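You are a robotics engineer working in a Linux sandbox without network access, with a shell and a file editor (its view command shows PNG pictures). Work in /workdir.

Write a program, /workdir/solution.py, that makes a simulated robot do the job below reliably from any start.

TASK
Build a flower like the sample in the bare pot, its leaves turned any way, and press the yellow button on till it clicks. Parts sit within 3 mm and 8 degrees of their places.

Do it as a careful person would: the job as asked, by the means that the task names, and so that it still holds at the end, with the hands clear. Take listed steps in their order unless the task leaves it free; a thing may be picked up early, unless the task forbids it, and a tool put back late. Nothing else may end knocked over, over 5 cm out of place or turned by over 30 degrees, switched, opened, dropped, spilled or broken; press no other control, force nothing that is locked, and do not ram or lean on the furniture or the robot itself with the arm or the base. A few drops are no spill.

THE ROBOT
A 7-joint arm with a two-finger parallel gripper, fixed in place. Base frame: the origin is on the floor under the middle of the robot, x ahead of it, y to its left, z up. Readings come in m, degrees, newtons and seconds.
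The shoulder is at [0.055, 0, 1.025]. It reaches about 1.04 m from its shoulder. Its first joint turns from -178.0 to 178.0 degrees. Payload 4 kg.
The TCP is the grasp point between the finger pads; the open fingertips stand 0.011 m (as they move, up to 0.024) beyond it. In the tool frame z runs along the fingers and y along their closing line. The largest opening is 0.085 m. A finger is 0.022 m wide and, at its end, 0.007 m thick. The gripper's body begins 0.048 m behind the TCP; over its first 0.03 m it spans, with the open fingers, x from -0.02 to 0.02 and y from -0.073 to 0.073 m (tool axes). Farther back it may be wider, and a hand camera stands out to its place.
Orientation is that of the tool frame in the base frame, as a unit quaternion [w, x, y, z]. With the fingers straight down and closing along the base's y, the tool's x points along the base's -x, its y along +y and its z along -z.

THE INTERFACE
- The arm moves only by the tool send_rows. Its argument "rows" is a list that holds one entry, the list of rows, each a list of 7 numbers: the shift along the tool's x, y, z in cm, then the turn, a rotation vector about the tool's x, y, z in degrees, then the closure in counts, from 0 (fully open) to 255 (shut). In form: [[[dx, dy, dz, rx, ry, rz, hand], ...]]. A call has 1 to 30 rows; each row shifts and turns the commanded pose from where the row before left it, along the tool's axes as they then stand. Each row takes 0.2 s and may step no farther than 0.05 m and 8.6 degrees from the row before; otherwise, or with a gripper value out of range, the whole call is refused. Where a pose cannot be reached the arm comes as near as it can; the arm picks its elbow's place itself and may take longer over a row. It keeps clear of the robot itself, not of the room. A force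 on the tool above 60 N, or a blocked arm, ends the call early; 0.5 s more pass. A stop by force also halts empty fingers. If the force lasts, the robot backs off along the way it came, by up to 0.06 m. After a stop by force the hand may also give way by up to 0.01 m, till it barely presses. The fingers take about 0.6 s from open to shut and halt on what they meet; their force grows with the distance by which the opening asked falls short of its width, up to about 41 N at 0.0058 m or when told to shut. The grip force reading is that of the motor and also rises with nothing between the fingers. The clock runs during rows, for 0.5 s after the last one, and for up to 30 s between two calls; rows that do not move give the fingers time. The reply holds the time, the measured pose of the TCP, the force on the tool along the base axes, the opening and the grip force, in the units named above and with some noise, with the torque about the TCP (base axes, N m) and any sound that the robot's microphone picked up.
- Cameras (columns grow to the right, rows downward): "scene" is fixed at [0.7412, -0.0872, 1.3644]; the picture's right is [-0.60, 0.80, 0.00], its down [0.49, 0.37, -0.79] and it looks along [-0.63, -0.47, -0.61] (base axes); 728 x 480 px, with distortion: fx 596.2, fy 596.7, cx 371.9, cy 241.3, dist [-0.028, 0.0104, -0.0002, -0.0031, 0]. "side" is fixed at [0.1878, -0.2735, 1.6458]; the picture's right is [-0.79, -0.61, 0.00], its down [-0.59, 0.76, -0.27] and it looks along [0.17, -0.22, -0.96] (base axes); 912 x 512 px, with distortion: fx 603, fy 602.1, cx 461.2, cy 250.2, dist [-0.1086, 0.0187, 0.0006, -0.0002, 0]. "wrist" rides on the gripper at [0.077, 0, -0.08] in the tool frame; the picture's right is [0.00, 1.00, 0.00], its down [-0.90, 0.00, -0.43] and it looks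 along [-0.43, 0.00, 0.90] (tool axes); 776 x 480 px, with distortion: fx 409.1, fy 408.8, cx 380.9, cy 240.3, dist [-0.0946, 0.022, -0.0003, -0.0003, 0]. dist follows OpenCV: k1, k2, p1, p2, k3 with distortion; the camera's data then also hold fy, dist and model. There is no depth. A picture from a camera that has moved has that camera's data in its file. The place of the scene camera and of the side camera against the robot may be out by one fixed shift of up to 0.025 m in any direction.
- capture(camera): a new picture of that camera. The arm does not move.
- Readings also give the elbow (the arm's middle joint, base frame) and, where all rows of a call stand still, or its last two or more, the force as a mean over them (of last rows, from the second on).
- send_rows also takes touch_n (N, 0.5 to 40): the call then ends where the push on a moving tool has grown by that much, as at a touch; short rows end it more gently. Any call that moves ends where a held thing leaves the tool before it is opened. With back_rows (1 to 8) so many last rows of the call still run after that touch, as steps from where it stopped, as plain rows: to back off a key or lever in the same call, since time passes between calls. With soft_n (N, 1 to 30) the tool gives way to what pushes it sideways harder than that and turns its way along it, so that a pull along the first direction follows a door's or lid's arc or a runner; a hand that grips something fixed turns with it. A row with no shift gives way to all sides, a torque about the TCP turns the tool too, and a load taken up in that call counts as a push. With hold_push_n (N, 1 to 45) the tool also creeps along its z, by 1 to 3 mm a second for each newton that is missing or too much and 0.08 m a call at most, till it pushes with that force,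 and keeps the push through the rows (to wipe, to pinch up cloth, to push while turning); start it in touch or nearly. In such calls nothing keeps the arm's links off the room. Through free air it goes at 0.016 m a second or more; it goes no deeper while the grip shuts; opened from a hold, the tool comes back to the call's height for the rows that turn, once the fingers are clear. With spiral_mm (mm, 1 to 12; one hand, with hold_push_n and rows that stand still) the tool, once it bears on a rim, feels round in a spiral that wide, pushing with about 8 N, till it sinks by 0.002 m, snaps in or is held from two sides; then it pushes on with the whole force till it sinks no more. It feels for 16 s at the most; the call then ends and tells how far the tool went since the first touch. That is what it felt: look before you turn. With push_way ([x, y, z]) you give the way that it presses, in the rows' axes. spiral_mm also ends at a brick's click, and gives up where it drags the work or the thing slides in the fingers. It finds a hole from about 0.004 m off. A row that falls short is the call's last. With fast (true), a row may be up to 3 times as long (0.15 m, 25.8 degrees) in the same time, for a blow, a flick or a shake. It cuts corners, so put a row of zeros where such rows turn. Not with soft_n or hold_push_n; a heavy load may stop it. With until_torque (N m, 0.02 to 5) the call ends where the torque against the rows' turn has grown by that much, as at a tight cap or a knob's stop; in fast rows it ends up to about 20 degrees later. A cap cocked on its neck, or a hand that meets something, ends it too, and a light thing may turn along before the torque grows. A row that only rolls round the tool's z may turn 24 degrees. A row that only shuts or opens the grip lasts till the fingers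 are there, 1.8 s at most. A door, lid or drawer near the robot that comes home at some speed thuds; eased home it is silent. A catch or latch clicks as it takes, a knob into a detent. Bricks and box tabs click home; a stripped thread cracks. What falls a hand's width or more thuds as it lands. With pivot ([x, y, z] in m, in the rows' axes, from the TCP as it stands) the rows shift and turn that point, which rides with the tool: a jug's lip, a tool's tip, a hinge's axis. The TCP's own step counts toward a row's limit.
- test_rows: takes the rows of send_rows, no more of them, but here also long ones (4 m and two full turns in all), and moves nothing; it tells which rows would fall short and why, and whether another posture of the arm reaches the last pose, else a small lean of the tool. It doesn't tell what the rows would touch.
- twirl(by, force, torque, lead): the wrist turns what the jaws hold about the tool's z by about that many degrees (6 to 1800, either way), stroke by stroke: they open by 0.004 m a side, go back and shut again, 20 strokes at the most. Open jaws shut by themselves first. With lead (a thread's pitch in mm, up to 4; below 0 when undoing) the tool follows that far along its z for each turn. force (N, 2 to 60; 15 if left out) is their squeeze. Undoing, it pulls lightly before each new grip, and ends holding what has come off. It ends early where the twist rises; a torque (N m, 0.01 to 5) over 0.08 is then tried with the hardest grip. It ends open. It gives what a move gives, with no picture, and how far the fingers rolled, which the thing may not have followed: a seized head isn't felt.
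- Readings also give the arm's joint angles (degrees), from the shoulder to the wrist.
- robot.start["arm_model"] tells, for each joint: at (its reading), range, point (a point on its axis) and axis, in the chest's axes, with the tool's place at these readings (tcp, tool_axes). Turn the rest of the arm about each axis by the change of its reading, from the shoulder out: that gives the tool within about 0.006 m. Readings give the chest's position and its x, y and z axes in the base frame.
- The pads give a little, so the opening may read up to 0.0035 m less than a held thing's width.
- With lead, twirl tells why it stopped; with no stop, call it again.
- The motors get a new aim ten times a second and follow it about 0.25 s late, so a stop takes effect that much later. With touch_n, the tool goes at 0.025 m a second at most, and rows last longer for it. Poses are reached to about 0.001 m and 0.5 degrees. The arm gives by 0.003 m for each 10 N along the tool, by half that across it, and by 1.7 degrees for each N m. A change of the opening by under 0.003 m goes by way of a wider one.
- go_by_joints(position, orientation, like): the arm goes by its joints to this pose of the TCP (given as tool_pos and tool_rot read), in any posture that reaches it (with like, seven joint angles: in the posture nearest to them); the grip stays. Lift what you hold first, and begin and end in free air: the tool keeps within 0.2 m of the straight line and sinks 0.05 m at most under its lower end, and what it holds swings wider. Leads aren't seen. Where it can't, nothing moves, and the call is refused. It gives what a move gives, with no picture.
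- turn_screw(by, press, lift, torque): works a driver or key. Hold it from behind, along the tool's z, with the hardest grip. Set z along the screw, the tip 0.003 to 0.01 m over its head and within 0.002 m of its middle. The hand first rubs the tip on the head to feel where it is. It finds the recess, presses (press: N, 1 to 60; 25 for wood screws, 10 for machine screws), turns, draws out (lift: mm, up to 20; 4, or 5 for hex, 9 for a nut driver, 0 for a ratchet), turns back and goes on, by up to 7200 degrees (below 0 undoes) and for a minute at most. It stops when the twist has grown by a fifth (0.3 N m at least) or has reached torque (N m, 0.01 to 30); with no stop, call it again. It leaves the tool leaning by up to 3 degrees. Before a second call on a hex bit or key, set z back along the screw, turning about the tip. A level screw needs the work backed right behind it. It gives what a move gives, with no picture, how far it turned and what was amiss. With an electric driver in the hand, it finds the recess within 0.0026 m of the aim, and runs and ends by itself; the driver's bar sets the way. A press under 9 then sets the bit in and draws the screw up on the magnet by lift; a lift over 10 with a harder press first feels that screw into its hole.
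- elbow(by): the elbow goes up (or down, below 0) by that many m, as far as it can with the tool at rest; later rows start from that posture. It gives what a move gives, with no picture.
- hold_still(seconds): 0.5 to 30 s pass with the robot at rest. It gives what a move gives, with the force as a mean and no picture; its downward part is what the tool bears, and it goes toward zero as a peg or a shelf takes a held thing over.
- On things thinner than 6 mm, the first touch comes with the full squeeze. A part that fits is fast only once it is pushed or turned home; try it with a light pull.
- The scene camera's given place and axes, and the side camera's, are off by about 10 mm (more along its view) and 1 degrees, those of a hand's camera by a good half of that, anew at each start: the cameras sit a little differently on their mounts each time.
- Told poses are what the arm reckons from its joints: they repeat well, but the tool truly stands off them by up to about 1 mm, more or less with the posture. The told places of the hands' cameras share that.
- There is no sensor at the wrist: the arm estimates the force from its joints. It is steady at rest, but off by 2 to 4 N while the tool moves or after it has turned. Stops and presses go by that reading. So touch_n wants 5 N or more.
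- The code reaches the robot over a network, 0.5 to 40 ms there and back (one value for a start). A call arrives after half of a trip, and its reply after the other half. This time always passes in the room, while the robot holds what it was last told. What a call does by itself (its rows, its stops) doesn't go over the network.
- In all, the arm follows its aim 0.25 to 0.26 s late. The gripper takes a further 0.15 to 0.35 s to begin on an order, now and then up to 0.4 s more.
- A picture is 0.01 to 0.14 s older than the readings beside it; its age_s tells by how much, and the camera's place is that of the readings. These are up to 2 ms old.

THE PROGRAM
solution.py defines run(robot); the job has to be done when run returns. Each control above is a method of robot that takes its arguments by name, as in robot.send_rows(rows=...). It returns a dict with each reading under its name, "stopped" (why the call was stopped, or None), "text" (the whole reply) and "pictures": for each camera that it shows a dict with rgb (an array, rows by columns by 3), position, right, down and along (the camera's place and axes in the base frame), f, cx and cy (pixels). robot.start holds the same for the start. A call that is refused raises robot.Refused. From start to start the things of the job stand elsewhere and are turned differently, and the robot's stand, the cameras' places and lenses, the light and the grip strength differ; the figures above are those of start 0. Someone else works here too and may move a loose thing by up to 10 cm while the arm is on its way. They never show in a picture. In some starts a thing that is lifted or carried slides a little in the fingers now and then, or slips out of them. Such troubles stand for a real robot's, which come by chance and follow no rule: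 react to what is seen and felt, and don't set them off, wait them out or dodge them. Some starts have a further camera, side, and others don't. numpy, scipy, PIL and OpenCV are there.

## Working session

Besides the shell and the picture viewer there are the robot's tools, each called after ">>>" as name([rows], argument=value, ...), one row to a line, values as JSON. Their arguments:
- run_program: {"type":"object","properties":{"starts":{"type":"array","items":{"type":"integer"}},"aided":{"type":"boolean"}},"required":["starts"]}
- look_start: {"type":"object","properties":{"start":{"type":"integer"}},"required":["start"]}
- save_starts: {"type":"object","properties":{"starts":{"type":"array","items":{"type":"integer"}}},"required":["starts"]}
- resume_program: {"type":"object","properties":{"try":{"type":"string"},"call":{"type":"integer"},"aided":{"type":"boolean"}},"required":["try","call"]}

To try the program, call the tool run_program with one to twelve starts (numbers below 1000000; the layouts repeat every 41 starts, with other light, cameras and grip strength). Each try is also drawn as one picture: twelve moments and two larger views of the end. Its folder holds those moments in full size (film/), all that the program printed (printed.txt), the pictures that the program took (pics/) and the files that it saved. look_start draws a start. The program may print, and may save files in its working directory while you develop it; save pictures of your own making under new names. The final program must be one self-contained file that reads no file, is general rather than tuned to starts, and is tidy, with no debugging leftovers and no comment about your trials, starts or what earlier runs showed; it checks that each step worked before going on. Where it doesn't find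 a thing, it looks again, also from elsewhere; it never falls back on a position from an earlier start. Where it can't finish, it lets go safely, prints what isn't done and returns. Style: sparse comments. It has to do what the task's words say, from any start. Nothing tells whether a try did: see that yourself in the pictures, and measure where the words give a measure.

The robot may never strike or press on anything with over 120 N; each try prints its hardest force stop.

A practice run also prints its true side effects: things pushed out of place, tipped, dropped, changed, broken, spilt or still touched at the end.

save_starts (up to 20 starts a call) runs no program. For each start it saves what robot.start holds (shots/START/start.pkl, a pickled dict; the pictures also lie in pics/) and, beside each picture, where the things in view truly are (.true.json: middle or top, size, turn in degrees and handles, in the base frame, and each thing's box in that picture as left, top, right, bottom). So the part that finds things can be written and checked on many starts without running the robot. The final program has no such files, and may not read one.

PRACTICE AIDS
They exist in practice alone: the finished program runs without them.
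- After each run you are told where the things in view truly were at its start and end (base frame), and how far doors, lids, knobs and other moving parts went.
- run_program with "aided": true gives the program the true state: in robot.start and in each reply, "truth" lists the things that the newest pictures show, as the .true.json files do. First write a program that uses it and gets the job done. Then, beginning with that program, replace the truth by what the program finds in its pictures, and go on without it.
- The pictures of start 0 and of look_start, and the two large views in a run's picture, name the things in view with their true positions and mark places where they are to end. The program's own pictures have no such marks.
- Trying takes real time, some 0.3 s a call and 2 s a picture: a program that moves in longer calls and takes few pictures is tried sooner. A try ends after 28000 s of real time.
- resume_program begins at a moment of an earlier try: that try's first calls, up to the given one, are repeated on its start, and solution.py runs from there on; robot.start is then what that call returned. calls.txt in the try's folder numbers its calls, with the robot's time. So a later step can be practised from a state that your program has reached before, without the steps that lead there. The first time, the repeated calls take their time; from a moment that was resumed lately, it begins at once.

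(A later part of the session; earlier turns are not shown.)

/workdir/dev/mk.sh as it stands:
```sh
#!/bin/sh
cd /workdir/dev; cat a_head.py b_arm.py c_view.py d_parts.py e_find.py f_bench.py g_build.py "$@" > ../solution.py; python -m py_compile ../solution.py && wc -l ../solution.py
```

View /workdir/runs/038_start165/film.png

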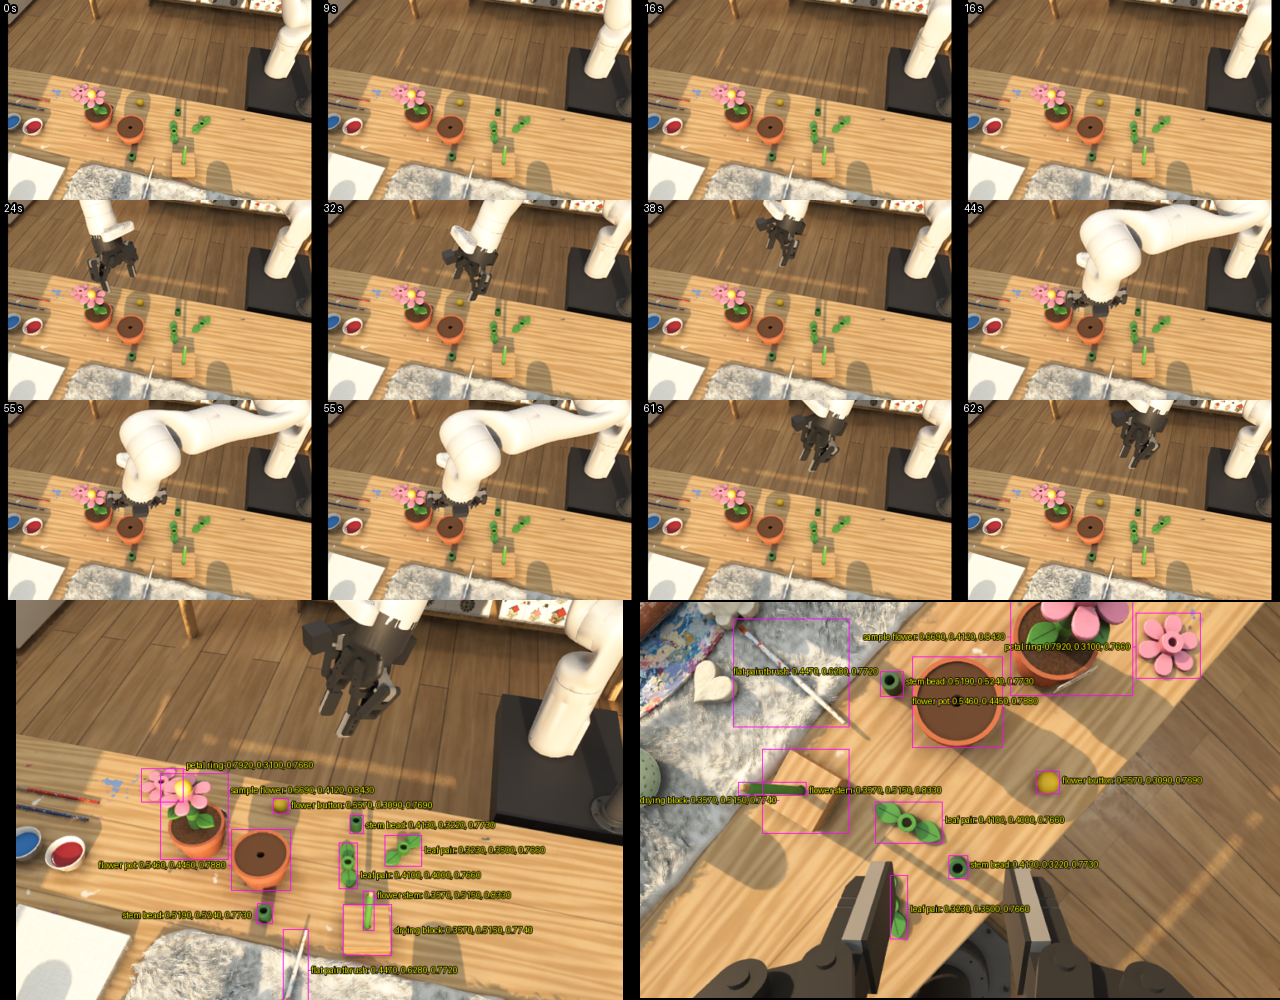

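```bash
cd /workdir; dev/mk.sh; awk 'length>120' solution.py; cp solution.py dev/final_039.py; python -m pyflakes solution.py 2>/dev/null; grep -n "open(\|pickle\|truth\|import " solution.py; cat dev/c_view.py dev/d_parts.py
```

```text
1471 ../solution.py
2:from contextlib import suppress
3:from dataclasses import dataclass, replace
4:from itertools import combinations, islice
6:import cv2
7:import numpy as np
8:from scipy.optimize import least_squares
9:from scipy.spatial.transform import Rotation as Rot
158:        # In free air the readings slowly pull the reckoned command back to the truth.


def ramp(x, low, high):
    return np.clip((x - low) / (high - low), 0, 1)


class View:
    """A picture with its camera; mount (a shift and a turn in the camera's axes) corrects the told place."""

    def __init__(self, picture, mount=np.zeros(6)):
        self.told = np.array(picture["position"]), np.array([picture[k] for k in ("right", "down", "along")])
        self.focus = np.array([picture["f"], picture.get("fy", picture["f"])])
        self.middle = np.array([picture["cx"], picture["cy"]])
        self.dist = np.array(picture.get("dist", np.zeros(5)), float)
        self.rgb = cv2.GaussianBlur(picture["rgb"].astype(np.float32), (0, 0), 0.7)
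        self.size = np.array(self.rgb.shape[1::-1])
        self.free = np.ones(self.rgb.shape[:2], np.float32)
        r, g, b = cv2.split(np.log(self.rgb + 8))
        red, blue = r - g, b - g
        self.colour = {"red": red,
                       "green": ramp(-red, 0.0, 0.25) * ramp(-blue, 0.03, 0.15),
                       "pink": ramp(blue, -0.14, 0.0) * ramp(red, 0.05, 0.15),
                       "yellow": ramp(-blue - red, 0.25, 0.6) * ramp(red, -0.2, -0.05),
                       "wood": np.float32((np.abs(red - 0.21) < 0.23) & (np.abs(blue + 0.36) < 0.22))}
        self.remount(mount)

    def remount(self, mount):
        eye, axes = self.told
        self.eye = eye + mount[:3] @ axes
        self.axes = Rot.from_rotvec(mount[3:]).as_matrix().T @ axes

    def project(self, points):
        q = (points - self.eye) @ self.axes.T
        depth = np.maximum(q[..., 2], 1e-3)
        x, y = np.clip(q[..., 0] / depth, -1.6, 1.6), np.clip(q[..., 1] / depth, -1.6, 1.6)
        k1, k2, p1, p2, k3 = self.dist
        r2 = x * x + y * y
        scale = 1 + r2 * (k1 + r2 * (k2 + r2 * k3))
        return np.stack([x * scale + 2 * p1 * x * y + p2 * (r2 + 2 * x * x),
                         y * scale + 2 * p2 * x * y + p1 * (r2 + 2 * y * y)], -1) * self.focus + self.middle

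    def on_plane(self, pixels, z):
        flat = ((np.asarray(pixels, float) - self.middle) / self.focus).reshape(-1, 1, 2)
        rays = np.c_[cv2.undistortPoints(flat, np.eye(3), self.dist)[:, 0], np.ones(len(flat))] @ self.axes
        points = self.eye + rays * (z - self.eye[2]) / np.minimum(rays[:, 2:], -1e-3)
        return points.reshape(np.shape(pixels)[:-1] + (3,))

    def within(self, pixels, margin=3):
        return np.all((pixels > margin) & (pixels < self.size - margin), -1)

    def sample(self, image, pixels):
        flat = pixels.reshape(-1, 2)
        grid = np.resize(flat, (len(flat) // 1000 + 1, 1000, 2)).astype(np.float32)
        values = cv2.remap(image, grid, None, cv2.INTER_LINEAR, borderMode=cv2.BORDER_REPLICATE)
        return values.reshape((-1,) + image.shape[2:])[:len(flat)].reshape(pixels.shape[:-1] + image.shape[2:])

    def shows(self, points):
        pixels = self.project(points)
        return self.within(pixels) & (self.sample(self.free, pixels) > 0.5)

    def draw(self, image, pieces, value, corner=(0, 0), grow=0):
        """Fills the outlines of convex pieces."""
        for piece in pieces:
            hull = cv2.convexHull(np.round(16 * (self.project(piece) - corner)).astype(np.int32))
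            cv2.fillConvexPoly(image, hull, value, shift=4)
            if grow:
                cv2.polylines(image, [hull], True, value, 2 * grow, shift=4)

    def normals(self, points, tangents):
        along = unit(self.project(points + 1e-4 * tangents) - self.project(points) + 1e-9)
        return along[..., ::-1] * [1, -1]

    def contrast(self, pixels, normals, reach=1.3):
        """From 0 to 1: how clearly an edge runs through each pixel, across its normal."""
        a, b = (self.sample(self.rgb, pixels + side * reach * normals) for side in (1, -1))
        step = np.linalg.norm(a - b, axis=-1) / ((a + b).mean(-1) / 2 + 25)
        return step / (step + 0.18) * self.within(pixels)

    def snap(self, pixels, normals, reach):
        """The nearest clear edge along each normal, and its weight."""
        offsets = np.arange(-reach - 1.5, reach + 1.6, 0.5)
        profile = self.sample(self.rgb, pixels[:, None] + offsets[:, None] * normals[:, None])
        step = np.linalg.norm(profile[:, 4:] - profile[:, :-4], axis=-1) / (profile.mean((1, 2))[:, None] + 25)
        left, peak, right = step[:, :-2], step[:, 1:-1], step[:, 2:]
        offsets = offsets[3:-3]
        merit = np.where((peak >= left) & (peak > right), peak / (peak + 0.18), 0)
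        merit = merit * np.exp(-0.5 * (offsets / reach) ** 2)
        k = np.arange(len(pixels)), merit.argmax(1)
        found = merit[k] > 0
        shift = offsets[k[1]] + 0.25 * found * (right[k] - left[k]) / np.maximum(2 * peak[k] - left[k] - right[k], 1e-6)
        weight = ramp(peak[k], 0.03, 0.18) * found * self.within(pixels, reach + 3)
        return pixels + shift[:, None] * normals, weight


def settle_edges(views, edges_of, u, reaches=(4, 3, 2, 1.5)):
    """Fits u (in units of its prior spread) so that edges_of(u), one array a view, lie on the pictures' edges."""
    def pixels(u):
        return np.vstack([view.project(edges[:, :3]) for view, edges in zip(views, edges_of(u))])

    for reach in reaches:
        normals, targets, weights = [], [], []
        for view, edges in zip(views, edges_of(u)):
            normals.append(view.normals(edges[:, :3], edges[:, 3:6]))
            target, weight = view.snap(view.project(edges[:, :3]), normals[-1], reach)
            targets.append(target)
            weights.append(weight)
        normals, targets, weights = np.vstack(normals), np.vstack(targets), np.concatenate(weights)
        here = pixels(u)
        miss = ((targets - here) * normals).sum(1)
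        slope = np.stack([((pixels(u + 0.01 * e) - here) * normals).sum(1) / 0.01 for e in np.eye(len(u))], 1)
        change = np.zeros(len(u))
        for _ in range(5):
            w = 0.5 * weights / (1 + ((miss - slope @ change) / (0.35 * reach)) ** 2)
            change = np.linalg.solve(slope.T * w @ slope + np.eye(len(u)), slope.T * w @ miss - u)
        u = u + change
    return u, weights * (np.abs(miss - slope @ change) < 1.0)


def circle(radius, z, n=40):
    turn = np.arange(n) * 2 * np.pi / n
    return np.c_[radius * np.cos(turn), radius * np.sin(turn), np.full(n, z)]


def circle_edge(radius, z, n=40):
    """Points of a circle, each with its tangent."""
    return np.c_[circle(radius, z, n), np.cross(UP, circle(1.0, 0.0, n))]


def turned(profile):
    return np.vstack([circle(radius, z) for radius, z in profile])


def column_round(piece):
    middle = piece[:, :2].mean(0)
    return (*middle, np.linalg.norm(piece[:, :2] - middle, axis=1).max(), piece[:, 2].max())


def depth_in(outline, pixels):
    outline = outline.astype(np.float32)
    return np.array([cv2.pointPolygonTest(outline, tuple(pixel), True) for pixel in pixels.tolist()])


class Shape:
    """Convex pieces round the part's middle, from a turned profile and flat blades given in mm."""

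    def __init__(self, colour, height, profile, bore=0.0, blades=0, blade=(), peg=()):
        self.colour, self.height, self.bore, self.blades = colour, height / 1000, bore / 1000, blades
        self.radius = max(r for r, z in profile) / 1000
        self.span = max([self.radius] + [x / 1000 for x, y in blade])
        flat = np.array([(x, side * y, z) for x, y in blade for side in (1, -1) for z in (1.4, 3.2)])
        pieces = [turned(profile)] + [Rot.from_euler("z", 360 * k / blades, True).apply(flat) for k in range(blades)]
        self.pieces = [piece / 1000 - self.height / 2 * UP for piece in pieces]
        self.peg = [turned(peg) / 1000 - self.height / 2 * UP] if peg else []


SHAPES = {
    "stem": Shape("green", 130, [(3.4, 0), (4.9, 3.8), (4.9, 119.8), (3.2, 121.6)],
                  peg=[(3, 121.6), (3.2, 127.8), (2, 129.6)]),
    "bead": Shape("green", 26, [(10, 0), (10.7, 0.7), (10.7, 25), (9.8, 25.9)], bore=5.4),
    "leaves": Shape("green", 13, [(10.7, 0), (10.7, 11.3), (9.6, 12.7)], bore=5.4, blades=2,
                    blade=[(9, 4.2), (14, 8.2), (18, 11), (22, 12.6), (26, 13), (30, 12.3), (34, 10.5), (38, 7.3),
                           (42, 3.4), (44.4, 0)]),
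    "petals": Shape("pink", 13, [(13.7, 0), (13.7, 11.3), (12.3, 12.8)], bore=5.4, blades=6,
                    blade=[(12, 4.2), (18, 8.3), (23, 10.4), (28, 11.3), (32, 10.9), (36, 9.3), (38.9, 6.3),
                           (40.3, 2.3), (40.7, 0)]),
    "button": Shape("yellow", 18, [(12.4, 0), (12.9, 0.4), (12.9, 8), (12.4, 10.6), (11, 13.3), (8.5, 15.5),
                                   (5, 17.2), (1, 18)]),
}


@dataclass(eq=False)
class Part:
    kind: str
    p: np.ndarray
    R: Rot
    sunk: float = 0.0
    score: float = 0.0

    @property
    def shape(self):
        return SHAPES[self.kind]

    @property
    def axis(self):
        return self.R.apply(UP)

    @property
    def foot(self):
        return self.p - self.axis * self.shape.height / 2

    @property
    def top(self):
        return np.vstack(self.pieces(peg=True))[:, 2].max()

    @property
    def lying(self):
        return abs(self.axis[2]) < 0.5

    @property
    def yaw(self):
        x, y, _ = self.axis if self.lying else self.R.apply([1, 0, 0])
        return np.degrees(np.arctan2(y, x))

    def pieces(self, peg=False):
        lowest = [-1, -1, self.sunk - self.shape.height / 2]
        pieces = self.shape.pieces + (self.shape.peg if peg else [])
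        return [self.p + self.R.apply(np.maximum(piece, lowest)) for piece in pieces]

    def moved(self, move):
        return replace(self, p=self.p + move[:3], R=Rot.from_rotvec(move[3:]) * self.R)

    def seen_from(self, p, R):
        return replace(self, p=R.inv().apply(self.p - p), R=R.inv() * self.R)

    def carried_to(self, p, R):
        return replace(self, p=p + R.apply(self.p), R=R * self.R)

    def columns(self):
        return [column_round(piece) for piece in self.pieces(peg=True)]

    def covers(self, other):
        """Whether a part of another kind would lie inside this one."""
        return other.kind != self.kind and clearance(at_height(other.p, 0.0)[None], self.columns()) < 0

    def edges(self, view):
        """Rows of point, tangent and paint (1; -1 for bare wood; 0 if unknown) on the edges in view."""
        pieces, shape, found = self.pieces(peg=True), self.shape, []
        hulls = [cv2.convexHull(view.project(piece).astype(np.float32), returnPoints=False)[:, 0] for piece in pieces]
        outlines = [view.project(piece[hull]) for piece, hull in zip(pieces, hulls)]
        facing = np.sign((view.eye - self.p) @ self.axis)
        foremost = 0 if facing > 0 and shape.blades else len(pieces) - 1 if facing > 0 and shape.peg else None
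        for k, (piece, hull) in enumerate(zip(pieces, hulls)):
            corners = piece[np.r_[hull, hull[0]]]
            run = np.r_[0, np.cumsum(np.linalg.norm(np.diff(view.project(corners), axis=0), axis=1) + 1e-6)]
            stations = np.linspace(0, run[-1], max(int(run[-1] / 4), 32), endpoint=False)
            points = np.stack([np.interp(stations, run, corners[:, i]) for i in range(3)], 1)
            tangents = unit(np.roll(points, -1, 0) - np.roll(points, 1, 0))
            bare = (k == foremost) & ((points - self.foot) @ self.axis > 0.004)
            bare |= np.all([depth_in(other, view.project(points)) < -1 for other in outlines[:k] + outlines[k + 1:]], 0)
            found.append(np.c_[points, tangents, np.full(len(points), 1 if k < len(shape.pieces) else -1)][bare])
        if shape.bore:
            end = facing * shape.height / 2
            face = self.hoop(shape.radius - 0.0003, end - facing * 0.0003, 1)
            mouth = self.hoop(shape.bore + 0.0002, end - facing * 0.0008, 1)
            far_mouth = self.hoop(shape.bore, facing * 0.0008 - end, 0)
            for edge, frame in ((face, outlines[0]), (mouth, outlines[0]), (far_mouth, view.project(mouth[:, :3]))):
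                found.append(edge[depth_in(frame, view.project(edge[:, :3])) > 2.5])
        found = np.vstack(found)
        return found[view.shows(found[:, :3])]

    def hoop(self, radius, z, paint):
        edge = circle_edge(radius, z)
        return np.c_[self.p + self.R.apply(edge[:, :3]), self.R.apply(edge[:, 3:]), np.full(len(edge), paint)]


def finger_pieces(gap):
    """The fingers and their links as convex pieces, in the tool's axes."""
    g, tip = gap / 2, TIP - 0.013 * (gap / FULL_GAP) ** 2
    knuckle = 0.036 + 0.3 * g
    spans = [[(0.011, g, g + 0.008, tip), (0.011, g, g + 0.008, tip - 0.038)],
             [(0.011, g + 0.006, g + 0.014, tip - 0.006), (0.014, g + 0.003, g + 0.02, tip - 0.042)],
             [(0.016, g + 0.003, g + 0.021, tip - 0.04), (0.018, 0.006, knuckle, -0.07)],
             [(0.014, g + 0.012, g + 0.026, tip - 0.043), (0.014, g + 0.02, g + 0.04, -0.055)]]
    return [np.array([(sx * x, side * y, z) for x, y0, y1, z in span for y in (y0, y1) for sx in (1, -1)])
            for span in spans for side in (1, -1)]
```

>>> run_program(starts=[411,414,416,421,440,450,400,401,402,403,404,405])

```text
start 411: the program ran to its end; ended at 252 s after 194 calls; force stops 0; side effects: none; picture: runs/039_start411/film.png
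truly, at the start (base frame, m): flower pot middle [0.546, 0.445, 0.788], turned -3.0 degrees; flower stem middle [0.357, 0.515, 0.833], turned 12.0 degrees; stem bead middle [0.413, 0.322, 0.773], turned 13.0 degrees; leaf pair middle [0.41, 0.4, 0.766], turned -74.0 degrees; stem bead middle [0.519, 0.524, 0.773], turned 36.0 degrees; leaf pair middle [0.323, 0.35, 0.766], turned -125.0 degrees; petal ring middle [0.792, 0.31, 0.766], turned 86.0 degrees; flower button middle [0.557, 0.309, 0.769], turned 129.0 degrees; sample flower middle [0.669, 0.412, 0.843], turned -18.0 degrees
truly, at the end (base frame, m): flower pot middle [0.546, 0.445, 0.788], turned -3.0 degrees; flower stem middle [0.546, 0.445, 0.851], turned -5.0 degrees; stem bead middle [0.546, 0.445, 0.829], turned -50.0 degrees; leaf pair middle [0.545, 0.445, 0.887], turned -138.0 degrees; stem bead middle [0.546, 0.445, 0.868], turned 141.0 degrees; leaf pair middle [0.546, 0.445, 0.848], turned -159.0 degrees; petal ring middle [0.545, 0.446, 0.9], turned 107.0 degrees; flower button middle [0.546, 0.446, 0.917], turned 119.0 degrees; sample flower middle [0.669, 0.412, 0.843], turned -18.0 degrees; drying block middle [0.357, 0.514, 0.774], turned 12.0 degrees; flat paintbrush middle [0.447, 0.628, 0.772], turned 90.0 degrees; clay heart middle [0.366, 0.694, 0.774], turned -90.0 degrees; clay flower middle [0.469, 0.749, 0.789], turned -90.0 degrees; silver bottle flip lid middle [0.48, 0.821, 0.872], turned to -0.0 degrees (shut 0.0, open 150.0); paint cap middle [0.48, 0.821, 0.861], turned -90.0 degrees; red paint dish middle [0.88, 0.5, 0.773], turned -90.0 degrees
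truly, parts that move: right table drawer slides from 0 (shut) to 330 (open) mm: 0 at the start, 0 to 0 on the way, 0 at the end; silver bottle flip lid turns from 0 (shut) to 150 (open) degrees: -0 at the start, -0 to -0 on the way, -0 at the end; raw sienna bottle flip lid turns from 0 (shut) to 150 (open) degrees: 0 at the start, 0 to 0 on the way, 0 at the end
The flower is built and the button clicked.

start 414: the program ran to its end; ended at 281 s after 212 calls; force stops 0; side effects: none; picture: runs/039_start414/film.png
truly, at the start (base frame, m): flower pot middle [0.251, -0.589, 0.788], turned -134.0 degrees; flower stem middle [0.421, -0.502, 0.833], turned -143.0 degrees; stem bead middle [0.317, -0.64, 0.773], turned -165.0 degrees; leaf pair middle [0.306, -0.385, 0.766], turned 37.0 degrees; stem bead middle [0.105, -0.567, 0.773], turned -39.0 degrees; leaf pair middle [0.21, -0.491, 0.766], turned 70.0 degrees; petal ring middle [0.041, -0.733, 0.766], turned -41.0 degrees; flower button middle [0.342, -0.478, 0.769], turned 34.0 degrees
truly, at the end (base frame, m): flower pot middle [0.295, -0.552, 0.788], turned -135.0 degrees; flower stem middle [0.296, -0.552, 0.851], turned -155.0 degrees; stem bead middle [0.295, -0.551, 0.868], turned -174.0 degrees; leaf pair middle [0.295, -0.551, 0.848], turned -21.0 degrees; stem bead middle [0.295, -0.551, 0.829], turned -57.0 degrees; leaf pair middle [0.295, -0.551, 0.887], turned 36.0 degrees; petal ring middle [0.295, -0.551, 0.9], turned -16.0 degrees; flower button middle [0.295, -0.552, 0.917], turned 147.0 degrees; sample flower middle [0.182, -0.71, 0.843], turned -128.0 degrees; drying block middle [0.421, -0.502, 0.774], turned -143.0 degrees; flat paintbrush middle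 [0.447, -0.654, 0.772], turned -45.0 degrees; clay heart middle [0.55, -0.643, 0.774], turned 135.0 degrees; clay flower middle [0.517, -0.755, 0.789], turned 135.0 degrees; silver bottle flip lid middle [0.559, -0.814, 0.872], turned to -0.0 degrees (shut 0.0, open 150.0); paint cap middle [0.559, -0.814, 0.861], turned 135.0 degrees; silver paint bottle middle [0.559, -0.814, 0.819], turned 135.0 degrees
truly, parts that move: right table drawer slides from 0 (shut) to 330 (open) mm: 0 at the start, 0 to 0 on the way, 0 at the end; silver bottle flip lid turns from 0 (shut) to 150 (open) degrees: -0 at the start, -0 to -0 on the way, -0 at the end
The flower is built and the button clicked.

start 416: the program ran to its end; ended at 286 s after 214 calls; force stops 0; side effects: none; picture: runs/039_start416/film.png
truly, at the start (base frame, m): flower pot middle [0.49, -0.384, 0.788], turned -83.0 degrees; flower stem middle [0.504, -0.19, 0.833], turned -81.0 degrees; stem bead middle [0.502, -0.468, 0.773], turned 9.0 degrees; leaf pair middle [0.442, -0.092, 0.766], turned 18.0 degrees; stem bead middle [0.364, -0.466, 0.773], turned -175.0 degrees; leaf pair middle [0.348, -0.356, 0.766], turned -175.0 degrees; petal ring middle [0.375, -0.614, 0.766], turned -26.0 degrees; flower button middle [0.373, -0.178, 0.769], turned 114.0 degrees
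truly, at the end (base frame, m): flower pot middle [0.49, -0.384, 0.788], turned -83.0 degrees; flower stem middle [0.491, -0.384, 0.851], turned -95.0 degrees; stem bead middle [0.491, -0.385, 0.868], turned -51.0 degrees; leaf pair middle [0.492, -0.384, 0.887], turned -42.0 degrees; stem bead middle [0.49, -0.385, 0.829], turned -178.0 degrees; leaf pair middle [0.491, -0.385, 0.848], turned 137.0 degrees; petal ring middle [0.492, -0.384, 0.9], turned -5.0 degrees; flower button middle [0.491, -0.385, 0.917], turned 41.0 degrees; sample flower middle [0.51, -0.556, 0.843], turned -101.0 degrees; flat paintbrush middle [0.629, -0.297, 0.772], turned 0.0 degrees; drying block middle [0.504, -0.19, 0.774], turned -81.0 degrees; silver bottle flip lid middle [0.821, -0.33, 0.872], turned to -0.0 degrees (shut 0.0, open 150.0); clay flower middle [0.749, -0.319, 0.789], turned -180.0 degrees; clay heart middle [0.694, -0.216, 0.774], turned 180.0 degrees; paint cap middle [0.821, -0.33, 0.861], turned 180.0 degrees; silver paint bottle middle [0.821, -0.33, 0.819], turned 180.0 degrees
truly, parts that move: right table drawer slides from 0 (shut) to 330 (open) mm: 0 at the start, 0 to 0 on the way, 0 at the end; silver bottle flip lid turns from 0 (shut) to 150 (open) degrees: -0 at the start, -0 to -0 on the way, -0 at the end; raw sienna bottle flip lid turns from 0 (shut) to 150 (open) degrees: 0 at the start, 0 to 0 on the way, 0 at the end
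The flower is built and the button clicked.

start 421: the program ran to its end; ended at 281 s after 219 calls; force stops 0; side effects: none; picture: runs/039_start421/film.png
truly, at the start (base frame, m): flower pot middle [0.634, -0.129, 0.788], turned -149.0 degrees; flower stem middle [0.522, 0.177, 0.833], turned -15.0 degrees; stem bead middle [0.385, 0.24, 0.773], turned 15.0 degrees; leaf pair middle [0.382, 0.33, 0.766], turned -30.0 degrees; stem bead middle [0.375, 0.136, 0.773], turned 72.0 degrees; leaf pair middle [0.453, 0.053, 0.766], turned 111.0 degrees; petal ring middle [0.559, -0.015, 0.766], turned 21.0 degrees; flower button middle [0.684, -0.045, 0.769], turned -171.0 degrees; drying block middle [0.522, 0.177, 0.774], turned -15.0 degrees; water pot middle [0.537, 0.514, 0.8], turned -135.0 degrees; flat paintbrush middle [0.654, 0.305, 0.772], turned 45.0 degrees; clay heart middle [0.643, 0.409, 0.774], turned -135.0 degrees
truly, at the end (base frame, m): flower pot middle [0.634, -0.129, 0.788], turned -149.0 degrees; flower stem middle [0.634, -0.129, 0.851], turned -46.0 degrees; stem bead middle [0.635, -0.128, 0.829], turned -83.0 degrees; leaf pair middle [0.634, -0.129, 0.887], turned -13.0 degrees; stem bead middle [0.635, -0.129, 0.868], turned -18.0 degrees; leaf pair middle [0.635, -0.128, 0.848], turned 166.0 degrees; petal ring middle [0.634, -0.13, 0.9], turned 50.0 degrees; flower button middle [0.634, -0.129, 0.917], turned 150.0 degrees; sample flower middle [0.71, 0.085, 0.843], turned -70.0 degrees; red paint dish middle [0.87, -0.092, 0.773], turned -135.0 degrees; fine paintbrush middle [0.858, -0.25, 0.764], turned -44.0 degrees; wide paintbrush middle [0.886, -0.221, 0.764], turned -44.0 degrees; blue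 paint dish middle [0.93, -0.152, 0.773], turned -135.0 degrees; drying block middle [0.522, 0.177, 0.774], turned -15.0 degrees; yellow paint dish middle [0.99, -0.212, 0.773], turned -135.0 degrees
truly, parts that move: right table drawer slides from 0 (shut) to 330 (open) mm: 0 at the start, 0 to 0 on the way, 0 at the end; silver bottle flip lid turns from 0 (shut) to 150 (open) degrees: -0 at the start, -0 to -0 on the way, -0 at the end
The flower is built and the button clicked.

start 440: the program ran to its end; ended at 256 s after 198 calls; force stops 0; side effects: none; picture: runs/039_start440/film.png
truly, at the start (base frame, m): flower pot middle [0.583, 0.04, 0.788], turned 117.0 degrees; flower stem middle [0.563, 0.221, 0.833], turned -35.0 degrees; stem bead middle [0.642, -0.068, 0.773], turned 127.0 degrees; leaf pair middle [0.513, 0.125, 0.766], turned 11.0 degrees; stem bead middle [0.685, 0.006, 0.773], turned -83.0 degrees; leaf pair middle [0.426, 0.095, 0.766], turned 149.0 degrees; petal ring middle [0.764, -0.168, 0.766], turned -10.0 degrees; flower button middle [0.503, 0.308, 0.769], turned 157.0 degrees; sample flower middle [0.8, -0.027, 0.843], turned -42.0 degrees; drying block middle [0.563, 0.221, 0.774], turned -35.0 degrees
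truly, at the end (base frame, m): flower pot middle [0.583, 0.04, 0.788], turned 117.0 degrees; flower stem middle [0.583, 0.041, 0.851], turned -53.0 degrees; stem bead middle [0.583, 0.04, 0.829], turned 81.0 degrees; leaf pair middle [0.583, 0.041, 0.848], turned -79.0 degrees; stem bead middle [0.583, 0.041, 0.868], turned -24.0 degrees; leaf pair middle [0.584, 0.041, 0.887], turned -177.0 degrees; petal ring middle [0.584, 0.04, 0.9], turned 7.0 degrees; flower button middle [0.584, 0.041, 0.917], turned 166.0 degrees; sample flower middle [0.8, -0.027, 0.843], turned -42.0 degrees; drying block middle [0.563, 0.221, 0.774], turned -35.0 degrees; flat paintbrush middle [0.725, 0.235, 0.772], turned 45.0 degrees; clay heart middle [0.714, 0.338, 0.774], turned -135.0 degrees; clay flower middle [0.826, 0.305, 0.789], turned -135.0 degrees
truly, parts that move: silver bottle flip lid turns from 0 (shut) to 150 (open) degrees: -0 at the start, -0 to -0 on the way, -0 at the end; raw sienna bottle flip lid turns from 0 (shut) to 150 (open) degrees: 0 at the start, 0 to 0 on the way, 0 at the end
The flower is built and the button clicked.

start 450: the program ran to its end; ended at 253 s after 192 calls; force stops 0; side effects: none; picture: runs/039_start450/film.png
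truly, at the start (base frame, m): flower pot middle [0.622, 0.072, 0.788], turned -1.0 degrees; flower stem middle [0.541, 0.201, 0.833], turned -39.0 degrees; stem bead middle [0.62, -0.067, 0.773], turned -58.0 degrees; leaf pair middle [0.449, 0.182, 0.766], turned 140.0 degrees; stem bead middle [0.466, 0.098, 0.773], turned 67.0 degrees; leaf pair middle [0.445, 0.052, 0.766], turned 130.0 degrees; petal ring middle [0.742, -0.159, 0.766], turned -26.0 degrees; flower button middle [0.532, 0.013, 0.769], turned -57.0 degrees; drying block middle [0.541, 0.201, 0.774], turned -39.0 degrees
truly, at the end (base frame, m): flower pot middle [0.622, 0.072, 0.788], turned -1.0 degrees; flower stem middle [0.621, 0.073, 0.851], turned -54.0 degrees; stem bead middle [0.621, 0.073, 0.829], turned -74.0 degrees; leaf pair middle [0.621, 0.073, 0.848], turned 162.0 degrees; stem bead middle [0.621, 0.072, 0.868], turned 33.0 degrees; leaf pair middle [0.621, 0.073, 0.887], turned -172.0 degrees; petal ring middle [0.622, 0.072, 0.9], turned 0.0 degrees; flower button middle [0.621, 0.072, 0.917], turned -131.0 degrees; sample flower middle [0.791, -0.022, 0.843], turned -74.0 degrees; drying block middle [0.541, 0.201, 0.774], turned -39.0 degrees; flat paintbrush middle [0.725, 0.235, 0.772], turned 45.0 degrees; clay heart middle [0.714, 0.338, 0.774], turned -135.0 degrees; clay flower middle [0.826, 0.305, 0.789], turned -135.0 degrees; silver bottle flip lid middle [0.884, 0.347, 0.872], turned to -0.0 degrees (shut 0.0, open 150.0); paint cap middle [0.885, 0.347, 0.861], turned -135.0 degrees; silver paint bottle middle [0.885, 0.347, 0.819], turned -135.0 degrees
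truly, parts that move: silver bottle flip lid turns from 0 (shut) to 150 (open) degrees: -0 at the start, -0 to -0 on the way, -0 at the end
The flower is built and the button clicked.

start 400: the program ran to its end; ended at 249 s after 189 calls; force stops 0; side effects: none; picture: runs/039_start400/film.png
truly, at the start (base frame, m): flower pot middle [0.639, 0.088, 0.788], turned -42.0 degrees; flower stem middle [0.558, 0.166, 0.833], turned -17.0 degrees; stem bead middle [0.602, -0.007, 0.773], turned 154.0 degrees; leaf pair middle [0.506, 0.235, 0.766], turned 47.0 degrees; stem bead middle [0.808, -0.112, 0.773], turned 135.0 degrees; leaf pair middle [0.495, 0.032, 0.766], turned 137.0 degrees; petal ring middle [0.672, -0.118, 0.766], turned -74.0 degrees; flower button middle [0.397, 0.055, 0.769], turned -144.0 degrees
truly, at the end (base frame, m): flower pot middle [0.639, 0.088, 0.788], turned -42.0 degrees; flower stem middle [0.639, 0.087, 0.851], turned -28.0 degrees; stem bead middle [0.639, 0.088, 0.829], turned 132.0 degrees; leaf pair middle [0.639, 0.088, 0.887], turned 99.0 degrees; stem bead middle [0.639, 0.087, 0.868], turned 141.0 degrees; leaf pair middle [0.639, 0.088, 0.848], turned -167.0 degrees; petal ring middle [0.639, 0.087, 0.9], turned -55.0 degrees; flower button middle [0.639, 0.087, 0.917], turned 157.0 degrees; sample flower middle [0.784, 0.01, 0.843], turned -21.0 degrees; drying block middle [0.558, 0.166, 0.774], turned -17.0 degrees; flat paintbrush middle [0.689, 0.27, 0.772], turned 45.0 degrees; clay flower middle [0.791, 0.34, 0.789], turned -135.0 degrees; clay heart middle [0.679, 0.373, 0.774], turned -135.0 degrees; right table drawer middle [0.685, 0.063, 0.653], slid to 0.0 (shut 0.0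, open 0.33); silver bottle flip lid middle [0.849, 0.382, 0.872], turned to -0.0 degrees (shut 0.0, open 150.0); paint cap middle [0.849, 0.382, 0.861], turned -135.0 degrees
truly, parts that move: right table drawer slides from 0 (shut) to 330 (open) mm: 0 at the start, 0 to 0 on the way, 0 at the end; silver bottle flip lid turns from 0 (shut) to 150 (open) degrees: -0 at the start, -0 to -0 on the way, -0 at the end
The flower is built and the button clicked.

start 401: the program ran to its end; ended at 247 s after 195 calls; force stops 0; side effects: none; picture: runs/039_start401/film.png
truly, at the start (base frame, m): flower pot middle [0.442, -0.367, 0.788], turned -89.0 degrees; flower stem middle [0.448, -0.185, 0.833], turned -76.0 degrees; stem bead middle [0.279, -0.398, 0.773], turned 148.0 degrees; leaf pair middle [0.331, -0.124, 0.766], turned -85.0 degrees; stem bead middle [0.366, -0.309, 0.773], turned -98.0 degrees; leaf pair middle [0.29, -0.236, 0.766], turned -8.0 degrees; petal ring middle [0.326, -0.644, 0.766], turned -46.0 degrees; flower button middle [0.329, -0.492, 0.769], turned 164.0 degrees
truly, at the end (base frame, m): flower pot middle [0.442, -0.367, 0.788], turned -89.0 degrees; flower stem middle [0.442, -0.367, 0.851], turned -94.0 degrees; stem bead middle [0.442, -0.367, 0.868], turned -142.0 degrees; leaf pair middle [0.442, -0.368, 0.887], turned -43.0 degrees; stem bead middle [0.442, -0.367, 0.829], turned -141.0 degrees; leaf pair middle [0.442, -0.367, 0.848], turned -43.0 degrees; petal ring middle [0.442, -0.368, 0.9], turned -21.0 degrees; flower button middle [0.442, -0.367, 0.917], turned 141.0 degrees; sample flower middle [0.409, -0.521, 0.843], turned -91.0 degrees; flat paintbrush middle [0.578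, -0.297, 0.772], turned 0.0 degrees; drying block middle [0.448, -0.185, 0.774], turned -76.0 degrees; clay heart middle [0.644, -0.216, 0.774], turned 180.0 degrees; silver bottle flip lid middle [0.77, -0.33, 0.872], turned to -0.0 degrees (shut 0.0, open 150.0); clay flower middle [0.699, -0.319, 0.789], turned 180.0 degrees; paint cap middle [0.771, -0.331, 0.861], turned 180.0 degrees; silver paint bottle middle [0.771, -0.331, 0.819], turned 180.0 degrees
truly, parts that move: right table drawer slides from 0 (shut) to 330 (open) mm: 0 at the start, 0 to 0 on the way, 0 at the end; silver bottle flip lid turns from 0 (shut) to 150 (open) degrees: -0 at the start, -0 to -0 on the way, -0 at the end; raw sienna bottle flip lid turns from 0 (shut) to 150 (open) degrees: 0 at the start, 0 to 0 on the way, 0 at the end
The flower is built and the button clicked.

start 402: the program ran to its end; ended at 247 s after 189 calls; force stops 0; side effects: none; picture: runs/039_start402/film.png
truly, at the start (base frame, m): flower pot middle [0.699, -0.04, 0.788], turned -122.0 degrees; flower stem middle [0.615, 0.196, 0.833], turned -46.0 degrees; stem bead middle [0.669, 0.117, 0.773], turned 73.0 degrees; leaf pair middle [0.526, -0.013, 0.766], turned 45.0 degrees; stem bead middle [0.665, -0.125, 0.773], turned -112.0 degrees; leaf pair middle [0.471, 0.073, 0.766], turned 92.0 degrees; petal ring middle [0.762, -0.17, 0.766], turned 110.0 degrees; flower button middle [0.601, 0.091, 0.769], turned -119.0 degrees; drying block middle [0.615, 0.197, 0.774], turned -46.0 degrees
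truly, at the end (base frame, m): flower pot middle [0.699, -0.04, 0.788], turned -122.0 degrees; flower stem middle [0.699, -0.039, 0.851], turned -67.0 degrees; stem bead middle [0.698, -0.039, 0.868], turned -20.0 degrees; leaf pair middle [0.699, -0.039, 0.848], turned -4.0 degrees; stem bead middle [0.699, -0.039, 0.829], turned -162.0 degrees; leaf pair middle [0.699, -0.039, 0.887], turned -3.0 degrees; petal ring middle [0.699, -0.04, 0.9], turned 91.0 degrees; flower button middle [0.699, -0.039, 0.917], turned -161.0 degrees; sample flower middle [0.862, -0.064, 0.843], turned -40.0 degrees; drying block middle [0.615, 0.197, 0.774], turned -46.0 degrees; flat paintbrush middle [0.76, 0.2, 0.772], turned 45.0 degrees; red paint dish middle [0.976, -0.198, 0.773], turned -135.0 degrees; clay heart middle [0.749, 0.303, 0.774], turned -135.0 degrees; clay flower middle [0.861, 0.269, 0.789], turned -135.0 degrees; blank canvas middle [1.054, -0.021, 0.768], turned -47.0 degrees; silver bottle flip lid middle [0.92, 0.312, 0.872], turned to -0.0 degrees (shut 0.0, open 150.0)
truly, parts that move: silver bottle flip lid turns from 0 (shut) to 150 (open) degrees: -0 at the start, -0 to -0 on the way, -0 at the end; raw sienna bottle flip lid turns from 0 (shut) to 150 (open) degrees: 0 at the start, 0 to 0 on the way, 0 at the end
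The flower is built and the button clicked.

start 403: the program ran to its end; ended at 247 s after 187 calls; force stops 0; side effects: none; picture: runs/039_start403/film.png
truly, at the start (base frame, m): flower pot middle [0.689, 0.123, 0.788], turned -135.0 degrees; flower stem middle [0.536, 0.255, 0.833], turned -40.0 degrees; stem bead middle [0.614, 0.037, 0.773], turned -38.0 degrees; leaf pair middle [0.47, 0.211, 0.766], turned 141.0 degrees; stem bead middle [0.669, 0.002, 0.773], turned -178.0 degrees; leaf pair middle [0.511, 0.086, 0.766], turned -74.0 degrees; petal ring middle [0.676, -0.128, 0.766], turned 88.0 degrees; flower button middle [0.549, -0.039, 0.769], turned -118.0 degrees; drying block middle [0.536, 0.255, 0.774], turned -40.0 degrees; water pot middle [0.572, 0.479, 0.8], turned -135.0 degrees; grape middle [0.566, 0.59, 0.807], turned -135.0 degrees; grape middle [0.545, 0.592, 0.799], turned -135.0 degrees; clay heart middle [0.679, 0.373, 0.774], turned -135.0 degrees; grape middle [0.553, 0.613, 0.822], turned -135.0 degrees; grape middle [0.53, 0.589, 0.785], turned -135.0 degrees; tea biscuit middle [0.485, 0.61, 0.792], turned -138.0 degrees
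truly, at the end (base frame, m): flower pot middle [0.689, 0.123, 0.788], turned -135.0 degrees; flower stem middle [0.689, 0.122, 0.851], turned -68.0 degrees; stem bead middle [0.689, 0.122, 0.829], turned -60.0 degrees; leaf pair middle [0.689, 0.122, 0.887], turned 116.0 degrees; stem bead middle [0.689, 0.123, 0.868], turned 116.0 degrees; leaf pair middle [0.688, 0.122, 0.848], turned -2.0 degrees; petal ring middle [0.689, 0.122, 0.9], turned 111.0 degrees; flower button middle [0.689, 0.122, 0.917], turned -143.0 degrees; sample flower middle [0.768, 0.044, 0.843], turned -37.0 degrees; flat paintbrush middle [0.689, 0.27, 0.772], turned 45.0 degrees; drying block middle [0.536, 0.255, 0.774], turned -40.0 degrees; silver bottle flip lid middle [0.849, 0.382, 0.872], turned to -0.0 degrees (shut 0.0, open 150.0); paint cap middle [0.849, 0.382, 0.861], turned -135.0 degrees; clay flower middle [0.791, 0.34, 0.789], turned -135.0 degrees; clay heart middle [0.679, 0.373, 0.774], turned -135.0 degrees; silver paint bottle middle [0.849, 0.382, 0.819], turned -135.0 degrees
truly, parts that move: silver bottle flip lid turns from 0 (shut) to 150 (open) degrees: -0 at the start, -0 to -0 on the way, -0 at the end
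The flower is built and the button clicked.

start 404: the program ran to its end; ended at 239 s after 184 calls; force stops 0; side effects: none; picture: runs/039_start404/film.png
truly, at the start (base frame, m): flower pot middle [0.467, -0.401, 0.788], turned -72.0 degrees; flower stem middle [0.455, -0.229, 0.833], turned -83.0 degrees; stem bead middle [0.234, -0.655, 0.773], turned 66.0 degrees; leaf pair middle [0.32, -0.303, 0.766], turned 128.0 degrees; stem bead middle [0.291, -0.221, 0.773], turned -40.0 degrees; leaf pair middle [0.458, -0.137, 0.766], turned -172.0 degrees; petal ring middle [0.329, -0.573, 0.766], turned -68.0 degrees; flower button middle [0.372, -0.385, 0.769], turned -115.0 degrees; sample flower middle [0.448, -0.537, 0.843], turned -85.0 degrees
truly, at the end (base frame, m): flower pot middle [0.467, -0.401, 0.788], turned -72.0 degrees; flower stem middle [0.466, -0.401, 0.851], turned -100.0 degrees; stem bead middle [0.467, -0.401, 0.829], turned 94.0 degrees; leaf pair middle [0.467, -0.401, 0.848], turned 135.0 degrees; stem bead middle [0.467, -0.401, 0.868], turned 28.0 degrees; leaf pair middle [0.466, -0.401, 0.887], turned -152.0 degrees; petal ring middle [0.466, -0.401, 0.9], turned -72.0 degrees; flower button middle [0.466, -0.401, 0.917], turned -138.0 degrees; sample flower middle [0.448, -0.537, 0.843], turned -85.0 degrees; flat paintbrush middle [0.578, -0.297, 0.772], turned 0.0 degrees; drying block middle [0.455, -0.229, 0.774], turned -83.0 degrees; silver bottle flip lid middle [0.77, -0.33, 0.872], turned to -0.0 degrees (shut 0.0, open 150.0); paint cap middle [0.771, -0.331, 0.861], turned 180.0 degrees; clay flower middle [0.699, -0.319, 0.789], turned 180.0 degrees; clay heart middle [0.644,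 -0.216, 0.774], turned 180.0 degrees; silver paint bottle middle [0.771, -0.331, 0.819], turned 180.0 degrees
truly, parts that move: silver bottle flip lid turns from 0 (shut) to 150 (open) degrees: -0 at the start, -0 to -0 on the way, -0 at the end; right table drawer slides from 0 (shut) to 330 (open) mm: 0 at the start, 0 to 0 on the way, 0 at the end
The flower is built and the button clicked.

start 405: the program ran to its end; ended at 249 s after 190 calls; force stops 0; side effects: none; picture: runs/039_start405/film.png
truly, at the start (base frame, m): flower pot middle [0.73, 0.098, 0.788], turned -36.0 degrees; flower stem middle [0.588, 0.221, 0.833], turned -51.0 degrees; stem bead middle [0.527, 0.061, 0.773], turned 106.0 degrees; leaf pair middle [0.436, 0.135, 0.766], turned -57.0 degrees; stem bead middle [0.649, 0.004, 0.773], turned 116.0 degrees; leaf pair middle [0.552, 0.146, 0.766], turned 122.0 degrees; petal ring middle [0.748, -0.106, 0.766], turned 79.0 degrees; flower button middle [0.661, 0.159, 0.769], turned -3.0 degrees; drying block middle [0.588, 0.221, 0.774], turned -51.0 degrees
truly, at the end (base frame, m): flower pot middle [0.73, 0.098, 0.788], turned -36.0 degrees; flower stem middle [0.73, 0.098, 0.851], turned -63.0 degrees; stem bead middle [0.73, 0.098, 0.868], turned 70.0 degrees; leaf pair middle [0.73, 0.098, 0.848], turned 9.0 degrees; stem bead middle [0.73, 0.098, 0.829], turned 90.0 degrees; leaf pair middle [0.73, 0.097, 0.887], turned 64.0 degrees; petal ring middle [0.73, 0.099, 0.9], turned 95.0 degrees; flower button middle [0.73, 0.098, 0.917], turned 40.0 degrees; sample flower middle [0.844, -0.002, 0.843], turned -47.0 degrees; drying block middle [0.588, 0.221, 0.774], turned -51.0 degrees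; flat paintbrush middle [0.76, 0.27, 0.772], turned 45.0 degrees; clay heart middle [0.749, 0.373, 0.774], turned -135.0 degrees; clay flower middle [0.861, 0.34, 0.789], turned -135.0 degrees; silver bottle flip lid middle [0.92, 0.382, 0.872], turned to -0.0 degrees (shut 0.0, open 150.0); paint cap middle [0.92, 0.382, 0.861], turned -135.0 degrees; silver paint bottle middle [0.92, 0.382, 0.819], turned -135.0 degrees
truly, parts that move: silver bottle flip lid turns from 0 (shut) to 150 (open) degrees: -0 at the start, -0 to -0 on the way, -0 at the end
The flower is built and the button clicked.
```

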